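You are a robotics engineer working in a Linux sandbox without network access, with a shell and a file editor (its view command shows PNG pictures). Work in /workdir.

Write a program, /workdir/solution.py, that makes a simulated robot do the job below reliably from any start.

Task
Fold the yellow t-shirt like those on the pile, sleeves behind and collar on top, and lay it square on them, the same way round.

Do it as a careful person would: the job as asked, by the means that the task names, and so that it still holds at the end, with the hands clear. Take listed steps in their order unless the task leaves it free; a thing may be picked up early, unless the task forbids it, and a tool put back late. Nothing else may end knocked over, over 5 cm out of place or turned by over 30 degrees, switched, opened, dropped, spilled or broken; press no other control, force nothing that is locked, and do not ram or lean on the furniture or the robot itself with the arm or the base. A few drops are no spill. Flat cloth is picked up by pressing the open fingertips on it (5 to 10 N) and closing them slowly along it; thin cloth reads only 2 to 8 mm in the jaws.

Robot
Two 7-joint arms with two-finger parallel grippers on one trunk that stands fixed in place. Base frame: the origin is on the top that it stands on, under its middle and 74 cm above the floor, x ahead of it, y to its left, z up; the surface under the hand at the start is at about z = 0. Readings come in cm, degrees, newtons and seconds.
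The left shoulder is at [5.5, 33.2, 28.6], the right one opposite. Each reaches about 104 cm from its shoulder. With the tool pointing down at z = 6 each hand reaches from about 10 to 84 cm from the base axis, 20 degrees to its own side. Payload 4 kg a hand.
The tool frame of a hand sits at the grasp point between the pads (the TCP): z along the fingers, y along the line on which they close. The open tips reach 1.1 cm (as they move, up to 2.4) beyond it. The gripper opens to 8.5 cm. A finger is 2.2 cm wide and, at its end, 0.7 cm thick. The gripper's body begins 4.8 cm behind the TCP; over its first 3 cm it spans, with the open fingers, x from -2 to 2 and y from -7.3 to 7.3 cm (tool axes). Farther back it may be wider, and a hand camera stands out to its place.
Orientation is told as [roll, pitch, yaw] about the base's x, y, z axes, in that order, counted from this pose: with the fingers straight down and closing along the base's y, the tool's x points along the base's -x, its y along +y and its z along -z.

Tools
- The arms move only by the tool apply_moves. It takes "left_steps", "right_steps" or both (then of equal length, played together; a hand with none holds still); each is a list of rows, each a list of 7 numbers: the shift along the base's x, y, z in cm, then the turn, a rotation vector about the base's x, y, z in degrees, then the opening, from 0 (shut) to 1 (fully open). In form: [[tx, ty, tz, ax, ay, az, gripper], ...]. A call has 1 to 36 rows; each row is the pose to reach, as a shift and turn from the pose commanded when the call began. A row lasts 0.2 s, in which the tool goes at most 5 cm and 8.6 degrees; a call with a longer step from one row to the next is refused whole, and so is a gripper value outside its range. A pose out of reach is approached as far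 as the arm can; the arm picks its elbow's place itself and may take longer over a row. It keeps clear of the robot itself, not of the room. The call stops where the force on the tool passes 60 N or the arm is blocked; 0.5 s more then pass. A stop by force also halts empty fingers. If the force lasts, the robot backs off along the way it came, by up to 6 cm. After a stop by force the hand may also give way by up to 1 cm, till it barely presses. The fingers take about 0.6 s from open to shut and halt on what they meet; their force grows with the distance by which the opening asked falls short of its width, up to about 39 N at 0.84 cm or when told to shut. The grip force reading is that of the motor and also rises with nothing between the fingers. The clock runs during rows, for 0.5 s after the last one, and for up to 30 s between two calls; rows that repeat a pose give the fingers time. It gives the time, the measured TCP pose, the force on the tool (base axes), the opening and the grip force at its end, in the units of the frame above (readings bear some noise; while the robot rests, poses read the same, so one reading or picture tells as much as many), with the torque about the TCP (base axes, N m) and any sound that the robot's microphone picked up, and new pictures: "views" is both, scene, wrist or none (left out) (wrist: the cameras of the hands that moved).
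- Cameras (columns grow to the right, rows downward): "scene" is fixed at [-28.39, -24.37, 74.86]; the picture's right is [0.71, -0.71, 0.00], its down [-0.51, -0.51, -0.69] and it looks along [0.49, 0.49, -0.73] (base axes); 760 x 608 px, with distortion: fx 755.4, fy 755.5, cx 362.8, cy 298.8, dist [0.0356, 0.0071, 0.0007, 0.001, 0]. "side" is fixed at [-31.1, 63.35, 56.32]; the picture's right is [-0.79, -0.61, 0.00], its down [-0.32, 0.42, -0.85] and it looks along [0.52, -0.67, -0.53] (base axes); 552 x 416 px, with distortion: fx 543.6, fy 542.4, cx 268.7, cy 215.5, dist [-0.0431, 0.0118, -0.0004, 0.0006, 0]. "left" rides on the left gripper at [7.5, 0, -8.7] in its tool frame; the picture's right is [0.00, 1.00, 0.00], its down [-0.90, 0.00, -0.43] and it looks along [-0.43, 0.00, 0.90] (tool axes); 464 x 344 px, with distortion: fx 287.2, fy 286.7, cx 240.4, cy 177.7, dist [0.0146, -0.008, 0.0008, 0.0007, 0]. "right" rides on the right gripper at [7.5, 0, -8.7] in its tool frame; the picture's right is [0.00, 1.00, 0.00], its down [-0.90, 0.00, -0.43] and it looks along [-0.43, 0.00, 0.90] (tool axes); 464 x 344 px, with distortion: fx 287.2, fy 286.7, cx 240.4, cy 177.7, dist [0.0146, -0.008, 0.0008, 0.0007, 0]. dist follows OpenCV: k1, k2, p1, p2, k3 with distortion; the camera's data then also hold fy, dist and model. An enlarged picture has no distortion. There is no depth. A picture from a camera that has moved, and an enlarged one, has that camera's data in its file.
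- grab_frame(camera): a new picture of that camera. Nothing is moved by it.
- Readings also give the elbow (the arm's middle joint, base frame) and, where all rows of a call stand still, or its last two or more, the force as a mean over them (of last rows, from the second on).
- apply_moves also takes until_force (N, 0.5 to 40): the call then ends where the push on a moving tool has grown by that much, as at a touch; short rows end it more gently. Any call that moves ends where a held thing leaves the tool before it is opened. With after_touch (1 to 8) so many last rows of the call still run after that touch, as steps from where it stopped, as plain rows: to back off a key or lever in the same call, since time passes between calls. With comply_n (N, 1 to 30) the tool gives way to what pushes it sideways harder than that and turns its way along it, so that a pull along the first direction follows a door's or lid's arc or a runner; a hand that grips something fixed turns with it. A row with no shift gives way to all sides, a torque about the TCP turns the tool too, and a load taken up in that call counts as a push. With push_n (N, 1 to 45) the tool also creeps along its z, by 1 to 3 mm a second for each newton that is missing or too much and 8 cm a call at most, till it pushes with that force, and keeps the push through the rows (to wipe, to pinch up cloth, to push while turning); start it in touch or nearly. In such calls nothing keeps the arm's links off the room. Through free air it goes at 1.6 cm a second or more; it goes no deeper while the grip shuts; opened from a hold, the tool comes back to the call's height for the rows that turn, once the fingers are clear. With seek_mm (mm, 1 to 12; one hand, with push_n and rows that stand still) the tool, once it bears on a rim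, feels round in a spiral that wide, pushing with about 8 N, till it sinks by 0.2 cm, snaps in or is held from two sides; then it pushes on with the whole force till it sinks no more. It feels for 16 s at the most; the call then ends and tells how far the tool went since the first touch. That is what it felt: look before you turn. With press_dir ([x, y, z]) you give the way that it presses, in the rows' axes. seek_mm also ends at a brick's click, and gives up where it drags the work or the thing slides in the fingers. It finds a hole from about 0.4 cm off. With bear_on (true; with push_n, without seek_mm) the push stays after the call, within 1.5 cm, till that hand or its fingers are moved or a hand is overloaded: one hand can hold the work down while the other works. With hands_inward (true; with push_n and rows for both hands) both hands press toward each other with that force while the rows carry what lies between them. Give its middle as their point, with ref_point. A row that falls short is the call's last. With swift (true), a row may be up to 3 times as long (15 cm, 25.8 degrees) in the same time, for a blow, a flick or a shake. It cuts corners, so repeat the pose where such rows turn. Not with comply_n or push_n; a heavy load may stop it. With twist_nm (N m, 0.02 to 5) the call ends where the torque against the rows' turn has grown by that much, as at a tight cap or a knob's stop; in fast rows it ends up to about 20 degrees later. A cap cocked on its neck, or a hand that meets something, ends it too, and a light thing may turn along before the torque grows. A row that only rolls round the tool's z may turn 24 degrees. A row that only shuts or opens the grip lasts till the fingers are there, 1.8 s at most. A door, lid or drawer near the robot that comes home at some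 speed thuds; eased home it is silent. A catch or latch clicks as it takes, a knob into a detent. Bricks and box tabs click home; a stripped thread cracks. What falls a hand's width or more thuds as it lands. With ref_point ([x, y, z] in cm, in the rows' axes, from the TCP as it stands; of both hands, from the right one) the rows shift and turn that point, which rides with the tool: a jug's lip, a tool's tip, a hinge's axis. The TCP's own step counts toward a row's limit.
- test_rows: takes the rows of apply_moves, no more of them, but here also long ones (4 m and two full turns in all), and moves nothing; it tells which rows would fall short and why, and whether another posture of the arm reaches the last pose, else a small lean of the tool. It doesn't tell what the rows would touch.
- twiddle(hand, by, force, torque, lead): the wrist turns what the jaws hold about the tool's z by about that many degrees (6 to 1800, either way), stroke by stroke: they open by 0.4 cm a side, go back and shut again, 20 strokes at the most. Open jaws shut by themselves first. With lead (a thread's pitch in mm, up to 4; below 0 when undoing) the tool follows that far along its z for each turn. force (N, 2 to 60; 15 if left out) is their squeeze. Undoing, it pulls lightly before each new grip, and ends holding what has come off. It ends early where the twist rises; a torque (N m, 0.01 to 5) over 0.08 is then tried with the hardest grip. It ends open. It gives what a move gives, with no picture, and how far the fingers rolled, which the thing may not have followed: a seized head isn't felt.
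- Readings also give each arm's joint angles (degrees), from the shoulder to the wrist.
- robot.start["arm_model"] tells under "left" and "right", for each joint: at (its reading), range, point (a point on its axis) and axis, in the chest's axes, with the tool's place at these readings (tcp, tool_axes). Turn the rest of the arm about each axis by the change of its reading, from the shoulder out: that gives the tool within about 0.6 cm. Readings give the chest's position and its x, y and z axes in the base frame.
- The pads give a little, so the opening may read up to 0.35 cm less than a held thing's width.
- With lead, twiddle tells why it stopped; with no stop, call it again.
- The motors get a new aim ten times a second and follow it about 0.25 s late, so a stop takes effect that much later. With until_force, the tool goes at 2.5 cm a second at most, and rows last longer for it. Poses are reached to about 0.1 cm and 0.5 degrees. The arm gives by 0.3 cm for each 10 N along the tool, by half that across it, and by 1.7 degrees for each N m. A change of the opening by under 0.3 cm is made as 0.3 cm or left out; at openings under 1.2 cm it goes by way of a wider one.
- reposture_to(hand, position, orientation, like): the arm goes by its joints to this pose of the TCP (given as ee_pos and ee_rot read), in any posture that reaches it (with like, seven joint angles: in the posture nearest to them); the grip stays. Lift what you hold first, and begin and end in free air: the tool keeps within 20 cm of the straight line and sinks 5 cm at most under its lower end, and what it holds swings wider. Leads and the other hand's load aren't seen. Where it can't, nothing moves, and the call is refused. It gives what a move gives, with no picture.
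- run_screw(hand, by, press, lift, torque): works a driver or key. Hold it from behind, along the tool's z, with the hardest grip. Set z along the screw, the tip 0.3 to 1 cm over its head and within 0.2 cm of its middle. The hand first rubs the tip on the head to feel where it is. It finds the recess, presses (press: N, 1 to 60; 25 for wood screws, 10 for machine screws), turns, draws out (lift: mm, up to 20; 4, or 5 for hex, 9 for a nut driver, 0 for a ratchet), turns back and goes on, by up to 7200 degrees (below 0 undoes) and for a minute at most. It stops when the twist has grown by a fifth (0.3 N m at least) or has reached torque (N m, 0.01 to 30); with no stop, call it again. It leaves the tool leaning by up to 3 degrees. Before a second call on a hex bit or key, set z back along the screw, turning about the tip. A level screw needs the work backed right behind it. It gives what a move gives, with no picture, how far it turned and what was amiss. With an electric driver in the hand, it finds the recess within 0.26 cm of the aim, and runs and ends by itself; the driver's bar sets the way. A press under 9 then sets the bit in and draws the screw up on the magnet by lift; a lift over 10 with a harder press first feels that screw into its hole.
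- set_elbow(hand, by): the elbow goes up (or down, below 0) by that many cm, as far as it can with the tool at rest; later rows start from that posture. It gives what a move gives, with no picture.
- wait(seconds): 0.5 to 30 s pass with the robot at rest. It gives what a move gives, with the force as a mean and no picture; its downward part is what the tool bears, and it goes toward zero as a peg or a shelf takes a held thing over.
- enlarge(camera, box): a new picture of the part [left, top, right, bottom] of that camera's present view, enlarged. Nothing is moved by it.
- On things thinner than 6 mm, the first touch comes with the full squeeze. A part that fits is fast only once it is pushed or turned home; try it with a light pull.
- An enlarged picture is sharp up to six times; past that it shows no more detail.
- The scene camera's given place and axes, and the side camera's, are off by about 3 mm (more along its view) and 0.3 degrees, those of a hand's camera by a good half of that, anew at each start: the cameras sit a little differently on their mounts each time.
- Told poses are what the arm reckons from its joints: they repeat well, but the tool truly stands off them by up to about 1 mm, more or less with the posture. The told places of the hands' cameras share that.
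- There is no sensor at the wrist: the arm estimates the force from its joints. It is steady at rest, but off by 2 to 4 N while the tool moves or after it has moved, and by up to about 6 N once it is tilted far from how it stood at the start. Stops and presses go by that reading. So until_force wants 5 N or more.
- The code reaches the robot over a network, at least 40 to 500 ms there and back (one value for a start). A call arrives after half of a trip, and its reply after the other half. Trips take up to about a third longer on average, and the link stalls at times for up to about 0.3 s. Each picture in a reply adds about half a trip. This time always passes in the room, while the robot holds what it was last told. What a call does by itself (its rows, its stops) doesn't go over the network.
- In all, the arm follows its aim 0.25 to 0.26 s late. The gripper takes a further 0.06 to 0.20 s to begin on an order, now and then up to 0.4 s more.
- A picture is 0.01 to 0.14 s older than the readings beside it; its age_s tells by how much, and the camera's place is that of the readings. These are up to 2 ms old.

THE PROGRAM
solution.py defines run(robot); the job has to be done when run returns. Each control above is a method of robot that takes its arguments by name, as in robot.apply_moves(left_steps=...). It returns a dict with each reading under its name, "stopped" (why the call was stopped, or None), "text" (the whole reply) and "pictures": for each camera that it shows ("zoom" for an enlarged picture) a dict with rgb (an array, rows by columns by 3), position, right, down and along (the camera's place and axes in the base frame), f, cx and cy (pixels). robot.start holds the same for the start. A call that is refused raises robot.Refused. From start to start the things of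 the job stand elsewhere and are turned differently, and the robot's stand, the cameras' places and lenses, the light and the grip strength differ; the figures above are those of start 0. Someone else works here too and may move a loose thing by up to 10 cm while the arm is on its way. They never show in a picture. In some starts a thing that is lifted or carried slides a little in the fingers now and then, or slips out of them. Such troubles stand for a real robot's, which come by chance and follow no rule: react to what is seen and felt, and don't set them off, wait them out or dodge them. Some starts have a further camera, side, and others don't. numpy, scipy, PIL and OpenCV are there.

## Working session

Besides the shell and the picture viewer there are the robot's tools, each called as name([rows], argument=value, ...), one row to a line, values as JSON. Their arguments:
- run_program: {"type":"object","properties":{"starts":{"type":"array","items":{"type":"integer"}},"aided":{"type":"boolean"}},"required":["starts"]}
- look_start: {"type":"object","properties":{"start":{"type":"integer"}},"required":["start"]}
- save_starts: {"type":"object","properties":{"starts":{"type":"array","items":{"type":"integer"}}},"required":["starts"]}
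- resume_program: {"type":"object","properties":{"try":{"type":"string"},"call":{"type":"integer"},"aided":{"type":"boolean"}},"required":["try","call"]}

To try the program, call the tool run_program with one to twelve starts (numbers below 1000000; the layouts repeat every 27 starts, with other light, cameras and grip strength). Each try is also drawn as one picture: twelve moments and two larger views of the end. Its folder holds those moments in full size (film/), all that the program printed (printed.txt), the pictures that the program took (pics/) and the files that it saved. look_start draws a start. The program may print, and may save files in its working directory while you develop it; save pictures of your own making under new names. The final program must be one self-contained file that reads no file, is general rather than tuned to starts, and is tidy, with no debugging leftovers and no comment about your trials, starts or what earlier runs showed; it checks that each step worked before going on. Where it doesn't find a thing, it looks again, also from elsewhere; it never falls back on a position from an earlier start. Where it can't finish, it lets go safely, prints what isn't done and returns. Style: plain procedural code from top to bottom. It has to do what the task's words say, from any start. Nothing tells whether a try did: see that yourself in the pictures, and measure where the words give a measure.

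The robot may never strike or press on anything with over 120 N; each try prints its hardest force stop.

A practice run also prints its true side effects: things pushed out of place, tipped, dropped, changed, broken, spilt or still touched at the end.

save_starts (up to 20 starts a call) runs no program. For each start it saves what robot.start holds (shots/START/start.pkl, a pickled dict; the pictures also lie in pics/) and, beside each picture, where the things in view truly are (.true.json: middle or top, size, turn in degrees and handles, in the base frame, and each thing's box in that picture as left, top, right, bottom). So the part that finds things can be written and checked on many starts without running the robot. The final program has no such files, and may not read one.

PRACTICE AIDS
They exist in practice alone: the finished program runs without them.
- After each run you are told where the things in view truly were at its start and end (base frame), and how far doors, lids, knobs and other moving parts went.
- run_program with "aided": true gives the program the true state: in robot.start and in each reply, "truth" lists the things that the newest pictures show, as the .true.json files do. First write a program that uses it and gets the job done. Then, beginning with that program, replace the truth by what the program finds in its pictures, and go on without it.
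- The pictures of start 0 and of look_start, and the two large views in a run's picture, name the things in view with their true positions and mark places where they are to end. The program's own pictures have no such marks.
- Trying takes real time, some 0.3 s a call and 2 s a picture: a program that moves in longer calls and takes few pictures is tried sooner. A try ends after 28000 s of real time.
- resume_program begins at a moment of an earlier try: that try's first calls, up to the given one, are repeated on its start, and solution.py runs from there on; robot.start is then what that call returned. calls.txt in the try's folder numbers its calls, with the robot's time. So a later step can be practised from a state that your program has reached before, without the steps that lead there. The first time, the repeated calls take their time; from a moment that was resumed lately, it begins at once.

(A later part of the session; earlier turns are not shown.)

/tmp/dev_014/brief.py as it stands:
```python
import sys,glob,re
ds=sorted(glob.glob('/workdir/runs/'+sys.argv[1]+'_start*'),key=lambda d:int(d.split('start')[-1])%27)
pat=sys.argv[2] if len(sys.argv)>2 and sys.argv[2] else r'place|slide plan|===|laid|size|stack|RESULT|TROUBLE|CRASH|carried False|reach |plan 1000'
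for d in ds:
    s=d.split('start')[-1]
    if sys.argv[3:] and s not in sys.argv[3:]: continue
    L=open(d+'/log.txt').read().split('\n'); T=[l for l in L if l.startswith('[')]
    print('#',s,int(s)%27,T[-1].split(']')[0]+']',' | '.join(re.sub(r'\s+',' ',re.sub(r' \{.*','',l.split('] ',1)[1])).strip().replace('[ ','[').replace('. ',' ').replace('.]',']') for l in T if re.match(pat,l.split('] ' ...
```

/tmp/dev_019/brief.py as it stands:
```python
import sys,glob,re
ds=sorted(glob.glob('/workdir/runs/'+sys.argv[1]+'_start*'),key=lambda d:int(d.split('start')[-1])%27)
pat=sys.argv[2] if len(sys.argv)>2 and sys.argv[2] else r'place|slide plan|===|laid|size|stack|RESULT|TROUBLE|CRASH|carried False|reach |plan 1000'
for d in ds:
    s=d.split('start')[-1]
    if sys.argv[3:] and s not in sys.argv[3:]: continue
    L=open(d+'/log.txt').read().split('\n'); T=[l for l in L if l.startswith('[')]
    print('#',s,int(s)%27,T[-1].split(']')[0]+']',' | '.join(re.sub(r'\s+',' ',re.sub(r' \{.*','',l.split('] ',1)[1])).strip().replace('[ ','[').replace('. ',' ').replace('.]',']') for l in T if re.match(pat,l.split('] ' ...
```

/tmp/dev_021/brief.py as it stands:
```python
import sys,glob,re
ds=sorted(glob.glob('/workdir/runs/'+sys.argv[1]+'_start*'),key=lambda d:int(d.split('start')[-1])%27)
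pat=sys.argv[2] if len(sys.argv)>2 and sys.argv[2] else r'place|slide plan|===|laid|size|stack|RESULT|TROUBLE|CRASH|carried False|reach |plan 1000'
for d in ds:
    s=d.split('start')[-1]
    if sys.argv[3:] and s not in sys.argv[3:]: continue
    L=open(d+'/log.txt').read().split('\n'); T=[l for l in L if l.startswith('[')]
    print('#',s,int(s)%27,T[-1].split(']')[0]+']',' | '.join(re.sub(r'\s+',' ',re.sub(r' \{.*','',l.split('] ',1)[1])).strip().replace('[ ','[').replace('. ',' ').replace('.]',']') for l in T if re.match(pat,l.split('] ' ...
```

run_program(starts=[594,610,618,596,600,606,607,599,613,612,616,617], aided=true)

```text
start 594: the program ran to its end; ended at 607 s after 202 calls; force stops 0; side effects: none; picture: runs/022_start594/film.png
truly, at the start (base frame, cm): yellow t-shirt middle [-14.4, 10.9, 2.3], its own corners (two of the hem, then the upper outer ends) [[-19.4, 3.3, 0.2], [-10.3, 4.0, 1.5], [-4.3, 8.4, 1.1], [-23.9, 15.8, 0.1]], the middle of its top edge [-4.3, 16.0, 1.4], 24% lying open; folded white t-shirt middle [24.2, -2.7, 3.0], turned -53.0 degrees; folded teal t-shirt middle [24.3, -2.1, 1.0], turned -55.0 degrees
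truly, at the end (base frame, cm): yellow t-shirt middle [23.9, -3.1, 5.5], its own corners (two of the hem, then the upper outer ends) [[23.5, 8.1, 4.4], [33.3, -5.3, 4.6], [29.4, -3.2, 5.6], [24.6, -1.9, 4.6]], the middle of its top edge [32.7, 3.4, 3.6], 30% lying open; folded white t-shirt middle [24.2, -2.7, 3.0], turned -53.0 degrees; folded teal t-shirt middle [24.3, -2.1, 1.0], turned -55.0 degrees

start 610: the program ran to its end; ended at 754 s after 269 calls; force stops 0; side effects: none; picture: runs/022_start610/film.png
truly, at the start (base frame, cm): yellow t-shirt middle [-17.2, 12.2, 2.3], its own corners (two of the hem, then the upper outer ends) [[-22.3, 4.6, 0.2], [-13.1, 5.2, 1.5], [-7.1, 9.7, 1.1], [-26.7, 17.1, 0.1]], the middle of its top edge [-7.1, 17.2, 1.4], 24% lying open; folded white t-shirt middle [25.9, -2.5, 3.0], turned -36.0 degrees; folded teal t-shirt middle [25.5, -1.6, 1.0], turned -39.0 degrees
truly, at the end (base frame, cm): yellow t-shirt middle [26.1, -3.2, 5.2], its own corners (two of the hem, then the upper outer ends) [[23.6, 9.4, 4.0], [34.1, -3.3, 4.5], [29.7, 0.0, 4.3], [31.0, 0.4, 4.2]], the middle of its top edge [31.2, 6.9, 4.2], 33% lying open; folded white t-shirt middle [26.9, -2.1, 3.0], turned -40.0 degrees; folded teal t-shirt middle [26.1, -1.3, 1.0], turned -41.0 degrees
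truly, parts that move: door turns from 0 (shut) to 100 (open) degrees: 0 at the start, 0 to 0 on the way, 0 at the end

start 618: the program ran to its end; ended at 713 s after 276 calls; force stops 0; side effects: none; picture: runs/022_start618/film.png
truly, at the start (base frame, cm): yellow t-shirt middle [-18.5, 13.4, 2.3], its own corners (two of the hem, then the upper outer ends) [[-23.4, 5.7, 0.2], [-14.3, 6.5, 1.5], [-8.3, 11.2, 1.1], [-28.2, 18.0, 0.1]], the middle of its top edge [-8.6, 18.7, 1.4], 24% lying open; folded white t-shirt middle [23.2, -0.1, 3.0], turned -55.0 degrees; folded teal t-shirt middle [23.2, 0.5, 1.0], turned -58.0 degrees
truly, at the end (base frame, cm): yellow t-shirt middle [23.8, -0.8, 5.2], its own corners (two of the hem, then the upper outer ends) [[26.2, 10.1, 5.5], [32.4, -0.8, 4.7], [26.2, 2.6, 5.6], [28.5, 3.7, 4.9]], the middle of its top edge [33.1, 3.8, 4.2], 32% lying open; folded white t-shirt middle [24.8, 1.3, 3.0], turned -51.0 degrees; folded teal t-shirt middle [24.2, 1.3, 1.0], turned -56.0 degrees
Not done: the folded shirt isn't square on the pile

start 596: the program ran to its end; ended at 701 s after 236 calls; force stops 1, the hardest at 60 N; side effects: none; picture: runs/022_start596/film.png
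truly, at the start (base frame, cm): yellow t-shirt middle [12.6, -12.8, 2.3], its own corners (two of the hem, then the upper outer ends) [[6.7, -19.7, 0.2], [15.9, -20.2, 1.5], [22.4, -16.4, 1.1], [3.7, -6.8, 0.1]], the middle of its top edge [23.1, -8.9, 1.4], 24% lying open; folded white t-shirt middle [41.9, -21.6, 3.0], turned -34.0 degrees; folded teal t-shirt middle [41.5, -20.6, 1.0], turned -37.0 degrees
truly, at the end (base frame, cm): yellow t-shirt middle [27.3, 3.5, 1.8], its own corners (two of the hem, then the upper outer ends) [[22.9, 8.1, 2.4], [26.7, -5.8, 0.5], [14.2, 2.6, 2.0], [34.6, 1.1, 2.0]], the middle of its top edge [29.0, 0.6, 0.1], 29% lying open; folded white t-shirt middle [42.2, -22.0, 3.0], turned -36.0 degrees; folded teal t-shirt middle [41.9, -21.1, 1.0], turned -39.0 degrees
Not done: the shirt isn't laid out

start 600: the program ran to its end; ended at 568 s after 212 calls; force stops 0; side effects: none; picture: runs/022_start600/film.png
truly, at the start (base frame, cm): yellow t-shirt middle [9.9, -13.3, 2.3], its own corners (two of the hem, then the upper outer ends) [[5.0, -21.0, 0.2], [14.1, -20.2, 1.5], [20.1, -15.7, 1.1], [0.3, -8.6, 0.1]], the middle of its top edge [19.9, -8.1, 1.4], 24% lying open; folded white t-shirt middle [41.2, -22.5, 3.0], turned -26.0 degrees; folded teal t-shirt middle [40.6, -21.5, 1.0], turned -29.0 degrees
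truly, at the end (base frame, cm): yellow t-shirt middle [41.7, -22.6, 5.3], its own corners (two of the hem, then the upper outer ends) [[35.4, -12.0, 3.0], [51.1, -21.8, 3.9], [42.2, -19.8, 4.6], [44.6, -17.8, 4.9]], the middle of its top edge [46.1, -12.7, 3.5], 34% lying open; folded white t-shirt middle [41.2, -22.0, 3.0], turned -26.0 degrees; folded teal t-shirt middle [40.7, -21.1, 1.0], turned -29.0 degrees

start 606: the program ran to its end; ended at 841 s after 291 calls; force stops 0; side effects: none; picture: runs/022_start606/film.png
truly, at the start (base frame, cm): yellow t-shirt middle [12.7, -13.3, 2.3], its own corners (two of the hem, then the upper outer ends) [[7.2, -20.6, 0.2], [16.3, -20.5, 1.5], [22.6, -16.4, 1.1], [3.4, -7.9, 0.1]], the middle of its top edge [23.0, -8.9, 1.4], 24% lying open; folded white t-shirt middle [36.6, -18.2, 3.0], turned -77.0 degrees; folded teal t-shirt middle [36.4, -17.8, 1.0], turned -80.0 degrees
truly, at the end (base frame, cm): yellow t-shirt middle [37.3, -18.6, 4.3], its own corners (two of the hem, then the upper outer ends) [[46.8, -11.1, 0.8], [37.8, -31.3, 0.1], [45.4, -27.1, 0.1], [41.5, -18.3, 5.5]], the middle of its top edge [42.5, -9.0, 5.3], 40% lying open; folded white t-shirt middle [36.9, -18.3, 3.0], turned -77.0 degrees; folded teal t-shirt middle [36.5, -17.8, 1.0], turned -80.0 degrees
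Not done: the folded shirt isn't square on the pile

start 607: the program ran to its end; ended at 713 s after 267 calls; force stops 0; side effects: none; picture: runs/022_start607/film.png
truly, at the start (base frame, cm): yellow t-shirt middle [9.5, -13.9, 2.3], its own corners (two of the hem, then the upper outer ends) [[4.9, -21.7, 0.2], [13.9, -20.6, 1.5], [19.7, -15.9, 1.1], [-0.3, -9.5, 0.1]], the middle of its top edge [19.3, -8.4, 1.4], 24% lying open; folded white t-shirt middle [47.4, -24.7, 3.0], turned -39.0 degrees; folded teal t-shirt middle [47.2, -23.8, 1.0], turned -41.0 degrees
truly, at the end (base frame, cm): yellow t-shirt middle [46.5, -24.1, 5.4], its own corners (two of the hem, then the upper outer ends) [[46.5, -16.9, 5.0], [55.8, -21.7, 5.0], [50.6, -18.9, 4.9], [36.6, -22.1, 0.2]], the middle of its top edge [52.5, -15.7, 3.8], 31% lying open; folded white t-shirt middle [47.4, -24.7, 3.0], turned -39.0 degrees; folded teal t-shirt middle [47.2, -23.8, 1.0], turned -41.0 degrees

start 599: the program ran to its end; ended at 392 s after 137 calls; force stops 0; side effects: none; picture: runs/022_start599/film.png
truly, at the start (base frame, cm): yellow t-shirt middle [13.5, 16.2, 2.3], its own corners (two of the hem, then the upper outer ends) [[4.6, 14.3, 0.2], [11.5, 8.3, 1.5], [18.9, 7.3, 1.1], [10.0, 26.3, 0.1]], the middle of its top edge [24.2, 12.7, 1.4], 24% lying open; folded white t-shirt middle [29.8, -20.4, 3.0], turned -63.0 degrees; folded teal t-shirt middle [29.9, -19.5, 1.0], turned -66.0 degrees
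truly, at the end (base frame, cm): yellow t-shirt middle [29.0, -20.2, 5.5], its own corners (two of the hem, then the upper outer ends) [[33.5, -12.1, 4.6], [38.7, -21.4, 4.9], [30.2, -15.5, 6.6], [32.8, -22.9, 5.4]], the middle of its top edge [37.9, -14.9, 4.2], 29% lying open; door middle [63.6, -95.0, 25.9], turned to 0.0 degrees (shut 0.0, open 100.0); folded white t-shirt middle [29.8, -20.4, 3.0], turned -63.0 degrees; folded teal t-shirt middle [29.9, -19.5, 1.0], turned -66.0 degrees
truly, parts that move: door turns from 0 (shut) to 100 (open) degrees: 0 at the start, 0 to 0 on the way, 0 at the end

start 613: the program ran to its end; ended at 460 s after 162 calls; force stops 0; side effects: none; picture: runs/022_start613/film.png
truly, at the start (base frame, cm): yellow t-shirt middle [9.0, 13.5, 2.3], its own corners (two of the hem, then the upper outer ends) [[0.1, 11.4, 0.2], [7.2, 5.6, 1.5], [14.6, 4.7, 1.1], [5.4, 23.6, 0.1]], the middle of its top edge [19.7, 10.2, 1.4], 24% lying open; folded white t-shirt middle [27.6, -20.1, 3.0], turned -100.0 degrees; folded teal t-shirt middle [28.1, -19.7, 1.0], turned -102.0 degrees
truly, at the end (base frame, cm): yellow t-shirt middle [26.8, -20.9, 5.4], its own corners (two of the hem, then the upper outer ends) [[35.6, -15.0, 4.4], [30.9, -30.7, 3.9], [31.6, -18.9, 5.4], [28.9, -24.4, 5.0]], the middle of its top edge [37.6, -23.1, 4.0], 30% lying open; door middle [63.6, -95.0, 25.9], turned to 0.0 degrees (shut 0.0, open 100.0); folded white t-shirt middle [27.6, -20.1, 3.0], turned -100.0 degrees; folded teal t-shirt middle [28.1, -19.7, 1.0], turned -102.0 degrees
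truly, parts that move: door turns from 0 (shut) to 100 (open) degrees: 0 at the start, 0 to 0 on the way, 0 at the end

start 612: the program ran to its end; ended at 705 s after 261 calls; force stops 0; side effects: none; picture: runs/022_start612/film.png
truly, at the start (base frame, cm): yellow t-shirt middle [-7.0, -15.1, 2.3], its own corners (two of the hem, then the upper outer ends) [[2.1, -14.6, 0.2], [-3.8, -7.7, 1.5], [-11.0, -5.5, 1.1], [-5.2, -25.7, 0.1]], the middle of its top edge [-17.0, -10.0, 1.4], 24% lying open
truly, at the end (base frame, cm): yellow t-shirt middle [-28.7, 5.4, 1.5], its own corners (two of the hem, then the upper outer ends) [[-19.4, -1.4, 0.2], [-17.8, 4.6, 0.2], [-28.8, 10.3, 1.7], [-29.0, 6.4, 2.8]], the middle of its top edge [-22.9, 5.6, 0.1], 27% lying open; folded white t-shirt middle [-18.7, 25.5, 3.0], turned 90.0 degrees; folded teal t-shirt middle [-19.3, 25.0, 1.0], turned 88.0 degrees
Not done: too slow

start 616: the program ran to its end; ended at 394 s after 133 calls; force stops 0; side effects: tee is still touched; picture: runs/022_start616/film.png
truly, at the start (base frame, cm): yellow t-shirt middle [13.5, -12.7, 2.3], its own corners (two of the hem, then the upper outer ends) [[22.0, -9.5, 0.2], [14.2, -4.6, 1.5], [6.7, -4.8, 1.1], [18.4, -22.2, 0.1]], the middle of its top edge [2.4, -10.9, 1.4], 24% lying open
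truly, at the end (base frame, cm): yellow t-shirt middle [-11.7, -26.7, 0.6], its own corners (two of the hem, then the upper outer ends) [[-35.9, -27.9, 0.2], [-22.5, -8.0, 0.2], [7.5, -13.4, 0.6], [-13.1, -49.2, 1.0]], the middle of its top edge [1.1, -31.0, 2.1], 85% lying open
Not done: the hands can't reach

start 617: the program ran to its end; ended at 560 s after 228 calls; force stops 0; side effects: none; picture: runs/022_start617/film.png
truly, at the start (base frame, cm): yellow t-shirt middle [-10.7, -12.5, 2.3], its own corners (two of the hem, then the upper outer ends) [[-1.7, -11.5, 0.2], [-8.0, -4.9, 1.5], [-15.3, -3.2, 1.1], [-8.2, -23.0, 0.1]], the middle of its top edge [-21.0, -8.1, 1.4], 24% lying open
truly, at the end (base frame, cm): yellow t-shirt middle [-20.5, 13.8, 5.4], its own corners (two of the hem, then the upper outer ends) [[-25.3, 6.3, 4.8], [-29.9, 16.2, 4.4], [-21.6, 10.2, 5.5], [-24.2, 14.4, 4.6]], the middle of its top edge [-30.4, 10.1, 4.3], 30% lying open; folded white t-shirt middle [-21.5, 13.6, 3.0], turned 111.0 degrees; folded teal t-shirt middle [-21.8, 12.6, 1.0], turned 108.0 degrees
```

```bash
cd /workdir; python dev/brief.py 022 'place|slide plan|===|laid|spread size|stack|RESULT|TROUBLE|CRASH|carried False|plan 1000' | cut -c1-1100; python dev/states.py 022 '-6:' 52 270 1 594 610 618 600 607 599
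```

```text
# 594 0 [2780s t=607.1] place [-27 17] -30 [9, 3, 7, 25, 3] | slide plan 5.7 2.5 [-15 11 0] [-19 3 105] 2.2 | === lay | laid 27.1 44.4 print 0.16000000000000003 | === spread [5.9 0 ] 0 | spread size [36.9 41.8] [34 35.5 36.2 34.7 33.3] True | === pull 0.7 | spread size [37 41.3] [34.1 35.4 36.6 34.9 33.3] True | === side 1 [9.3 8.1] | === side -1 [10.3 8.7] | === half [38 16.4] [16 16.3 16.3 16.3 16.4 16.3 16.3 16 16 16 15.6] | stack [18.8 16.9] | slide plan 33.9 7.3 [-16 12 0] [-18 20 -120] 4.5 | === transfer [19.3 16.6] | RESULT [-1.1 0 0.7 -0.7] 0 [19.3 18.5]
# 596 2 [2937s t=701.1] place [23 -3] 60 [20, 23, 8, 22, 17] | slide plan 17.3 2.3 [13 -13 0] [31 7 -165] 2.0 | === lay | carried False 5 6 | laid 28.9 28.4 print 0.28 | slide plan 19.9 1.5 [25 -4 0] [27 8 -15] 1.7 | === lay | carried False 1 6 | laid 20.2 19.6 print 0.7600000000000001 | slide plan 22.5 4.4 [33 -9 0] [31 9 0] -2.9 | === lay | carried False 0 6 | laid 21.6 18.3 print 0.12000000000000002 | slide plan 18.1 0.6 [31 9 0] [27 5 -15] 4.7 | === lay | carried False 0 6 | laid 22.2 19.8 print 0.16000000000000003 | TROUBLE the shirt isn't laid out
# 599 5 [1618s t=392.4] place [31 9] 172 [5, 3, 6, 2, 8] | slide plan 6.0 2.4 [13 16 0] [27 6 -45] 2.9 | === lay | laid 26.9 43.7 print 0.08000000000000002 | === spread [7.1 -0 ] 0 | spread size [38 43.3] [35.1 36.6 37.2 35.5 34.2] True | === side 1 [9.3 8.1] | === side -1 [9.6 7.8] | === half [37.6 16.8] [14.5 15 15.6 16.1 16.5 16.8 16.9 16.8 16.9 16.9 16.6] | stack [18.5 17.2] | === transfer [18.5 17.2] | RESULT [-0.2 -0.4 0.5 -0.6] 3 [19.2 18.1]
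# 600 6 [3106s t=567.9] place [23 -5] 60 [14, 19, 8, 16, 17] | slide plan 18.5 2.3 [10 -14 0] [30 4 180] 1.8 | === lay | laid 24.0 44.2 print 0.20000000000000004 | === spread [10.7 -0.8] 1 | spread size [36 43.2] [33.3 34.7 35.4 33.4 32 ] True | === pull 1.7 | spread size [37.1 42.9] [34.9 36.2 36.3 34.6 33.4] True | === side -1 [9.3 8.1] | === side 1 [9.6 8.8] | === half [37 18.4] [17.1 16.9 17.3 17.8 18.4 18.5 18.4 18.1 18.1 18.3 17.8] | stack [19.1 18.7] | slide plan 11.5 5.6 [31 8 0] [25 -8 -165] 1.8 | === transfer [19.3 18.6] | RESULT [0.6 0.6 1.5 0.4] 2 [21.5 20.6] | === transfer [21.5 20.6] | RESULT [1.2 -0.4 0.6 0.7] 0 [21.1 19.8]
# 606 12 [3454s t=840.7] place [27 1] -142 [7, 8, 43, 4, 17] | slide plan 10.6 4.3 [12 -14 0] [28 6 0] 1.2 | === lay | laid 26.8 43.4 print 2.0000000000000004 | === spread [6.3 0.4] -2 | spread size [31.8 43.5] [29.8 29.6 32 26.8 25 ] False | === pull 7.6 | spread size [36.8 39.7] [33.1 33.8 36.7 34.3 33.7] True | === pull 1.7 | spread size [39.5 38.9] [37.5 38.5 39.5 37.5 37.4] False | === side 1 [9.3 8.1] | === side -1 [9.4 9.1] | === side -1 [9.4 9.1] | === half [37.2 20 ] [11.9 16 18.2 18.5 19.7 19.9 19.9 19.7 18.9 19.8 20 ] | carried False 0 6 | stack [36.4 20.5] | === half [36.4 20.5] [11.2 16.7 19.4 19.1 19.3 19.3 19.1 18.8 20.4 20.9 19.5] | stack [17.4 22.9] | slide plan 19.6 14.6 [18 -14 0] [28 2 -15] -4.5 | === transfer [17.8 24.3] | RESULT [1.1 -2.5 4.2 1.7] 1 [18.7 24.6] | === transfer [18.7 24.6] | RESULT [-0.2 -1.2 2.3 3.9] 1 [18.5 24.6] | TROUBLE the folded shirt isn't square on the pile
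# 607 13 [3376s t=712.8] place [29 -3] -150 [11, 6, 21, 6, 5] | slide plan 11.3 2.8 [4 -15 0] [30 -9 -15] 4.6 | slide plan 6.9 1.9 [33 -9 0] [27 -9 -45] 1.8 | === lay | laid 21.3 22.9 print 2.0400000000000005 | slide plan 7.0 1.5 [29 -10 0] [25 -8 15] 2.8 | === lay | laid 23.9 39.5 print 25.520000000000007 | === spread [8.3 -0.1] -2 | spread size [32.6 41.5] [31.3 32.2 30.1 28.7 29.5] False | === pull 5.4 | spread size [35.2 41.2] [34.6 35.1 32.7 32 32.7] False | === pull 2.2 | spread size [36.9 39.6] [34.6 35.7 35.5 32.1 31.4] True | === side 1 [9.3 8.1] | === side -1 [9.2 7.9] | slide plan 15.2 0.3 [21 -9 0] [27 -5 -15] 2.8 | === half [35 18.7] [15.2 15.4 16.2 16.3 17.3 17.6 19.1 16.5 15 17.5 17.1] | stack [17.4 18.4] | === transfer [17.4 18.4] | RESULT [-0.4 -1 1.4 -0.2] 0 [18.9 19.8]
# 610 16 [2979s t=753.8] place [-25 21] 53 [9, 10, 8, 5, 15] | slide plan 10.3 2.8 [-17 12 0] [-21 28 120] 5.8 | === lay | laid 25.7 42.8 print 0.12000000000000002 | === spread [7.7 -0.7] -1 | spread size [36.8 43.8] [34.3 35.8 36.3 34.2 33 ] True | === pull 0.8 | spread size [37.6 43.5] [34.9 36.5 37.2 35 34.1] True | === side -1 [9.3 8.1] | === side 1 [10.3 8.4] | === half [38.4 16.6] [15.3 15.6 16.1 16.3 16.3 16.4 16.3 16.3 16.4 16.4 16.6] | stack [19 16.7] | slide plan 35.1 8.6 [-17 30 0] [-21 20 150] 7.7 | === transfer [19.2 16.6] | RESULT [0.6 0.3 1.6 -0.8] 7 [21.4 19.1] | === transfer [21.4 19.1] | RESULT [1.2 0.5 0.2 1.3] -1 [21.7 20.5]
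# 612 18 [3612s t=705.2] place [-19 -21] -38 [13, 24, 11, 18, 16] | slide plan 27.7 4.0 [-6 -15 0] [-24 -17 -75] 3.1 | === lay | laid 25.8 36.1 print 0.32000000000000006 | slide plan 25.3 3.6 [-13 -21 0] [-33 -21 30] 3.3 | === lay | laid 27.4 42.0 print 0.28 | === spread [9.4 0.7] -8 | spread size [35.1 36.8] [32.8 34.1 32.4 32.7 31.4] True | === pull 2.4 | spread size [36.4 38.6] [34.6 35.8 32.3 33.6 32.6] False | === side 1 [9.3 8.1] | === side -1 [9.6 7.9] | slide plan 20.0 1.3 [-10 -21 0] [-26 -21 -90] 0.3 | === half [32.3 24.1] [15.8 16.4 16.6 16.6 16.2 17.2 19.1 19.3 19 15.3 5 ] | stack [18.6 18.8] | slide plan 12.4 6.0 [-24 -31 0] [-28 5 75] 2.6 | === transfer [19.1 18.8] | TROUBLE too slow
# 613 19 [2022s t=460.2] place [31 9] 158 [7, 5, 11, 7, 10] | slide plan 7.2 2.9 [8 14 0] [28 6 -45] 1.6 | === lay | laid 26.0 44.7 print 0.08000000000000002 | === spread [6.9 -0.6] 0 | spread size [37.5 43.9] [34.5 36 37 35.2 34 ] True | === side 1 [9.3 8.1] | === side -1 [9.8 8.1] | slide plan 5.1 0.2 [32 8 0] [28 8 30] 4.0 | === half [38 17.3] [16.6 16.7 17 17.2 17.4 17.4 17.2 17 17 17.1 16.9] | stack [19.1 17.2] | === transfer [19.1 17.2] | RESULT [-1 0.3 -0.8 0.9] -3 [19.5 18.6]
# 616 22 [1742s t=393.8] place [-13 -25] -30 [67, 38, 43, 21, 28] | slide plan 37.6 6.6 [14 -13 0] [-22 -7 -45] 1.7 | slide plan 35.3 4.6 [-21 -7 0] [-23 -11 0] 5.6 | === lay | laid 26.8 43.7 print 0.08000000000000002 | === spread [5.9 -0.8] 0 | spread size [32.3 41.3] [32.2 31.8 31.8 31.5 31 ] False | === pull 4.2 | plan 1000.0 | TROUBLE the hands can't reach
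# 617 23 [2788s t=560.2] place [-23 -21] -53 [15, 13, 10, 22, 6] | slide plan 16.1 4.2 [-10 -12 0] [-30 -18 -60] 1.1 | === lay | laid 26.6 42.4 print 0.12000000000000002 | === spread [7.5 -1.3] 3 | spread size [37 41] [34.7 36.1 36.6 34 33.2] True | === pull 0.7 | spread size [37.7 41.5] [34.6 36.8 36.9 35 33.8] True | === side 1 [9.3 8.1] | === side -1 [10.2 8 ] | === half [37.6 17.3] [16.1 16.5 17 17.2 17.4 17.4 17.4 17.2 17.2 17.2 17.1] | stack [18.4 17.7] | slide plan 12.5 6.2 [-15 -31 0] [-27 -9 75] 1.9 | === transfer [18.8 17.6] | RESULT [-0.3 0 0.7 -0.3] 1 [19.9 18.5]
# 618 24 [2956s t=713.3] place [-25 21] 53 [9, 9, 8, 4, 14] | slide plan 10.5 3.6 [-19 13 0] [-25 19 120] 6.8 | === lay | laid 24.6 42.3 print 0.24000000000000005 | === spread [11 -0.9] 2 | spread size [36.3 43.2] [34.2 35.6 34 32.6 32.3] False | === pull 1.7 | spread size [36.9 42.7] [34.8 36.4 35.1 33.8 33.4] False | === side -1 [9.3 8.1] | === side 1 [9.4 8.3] | === half [37.2 18.4] [15.9 16.3 16.6 17 17.2 17.4 17.5 17.7 17.8 18.3 18.2] | stack [18.4 18.3] | slide plan 32.2 7.6 [-16 35 0] [-20 19 165] 7.3 | === transfer [18.4 18.6] | RESULT [-0 -0.8 1.7 1.3] -4 [19.4 20.9] | === transfer [19.4 20.9] | RESULT [0.7 -1.2 0.3 1.8] 0 [20 19.9] | TROUBLE the folded shirt isn't square on the pile
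```

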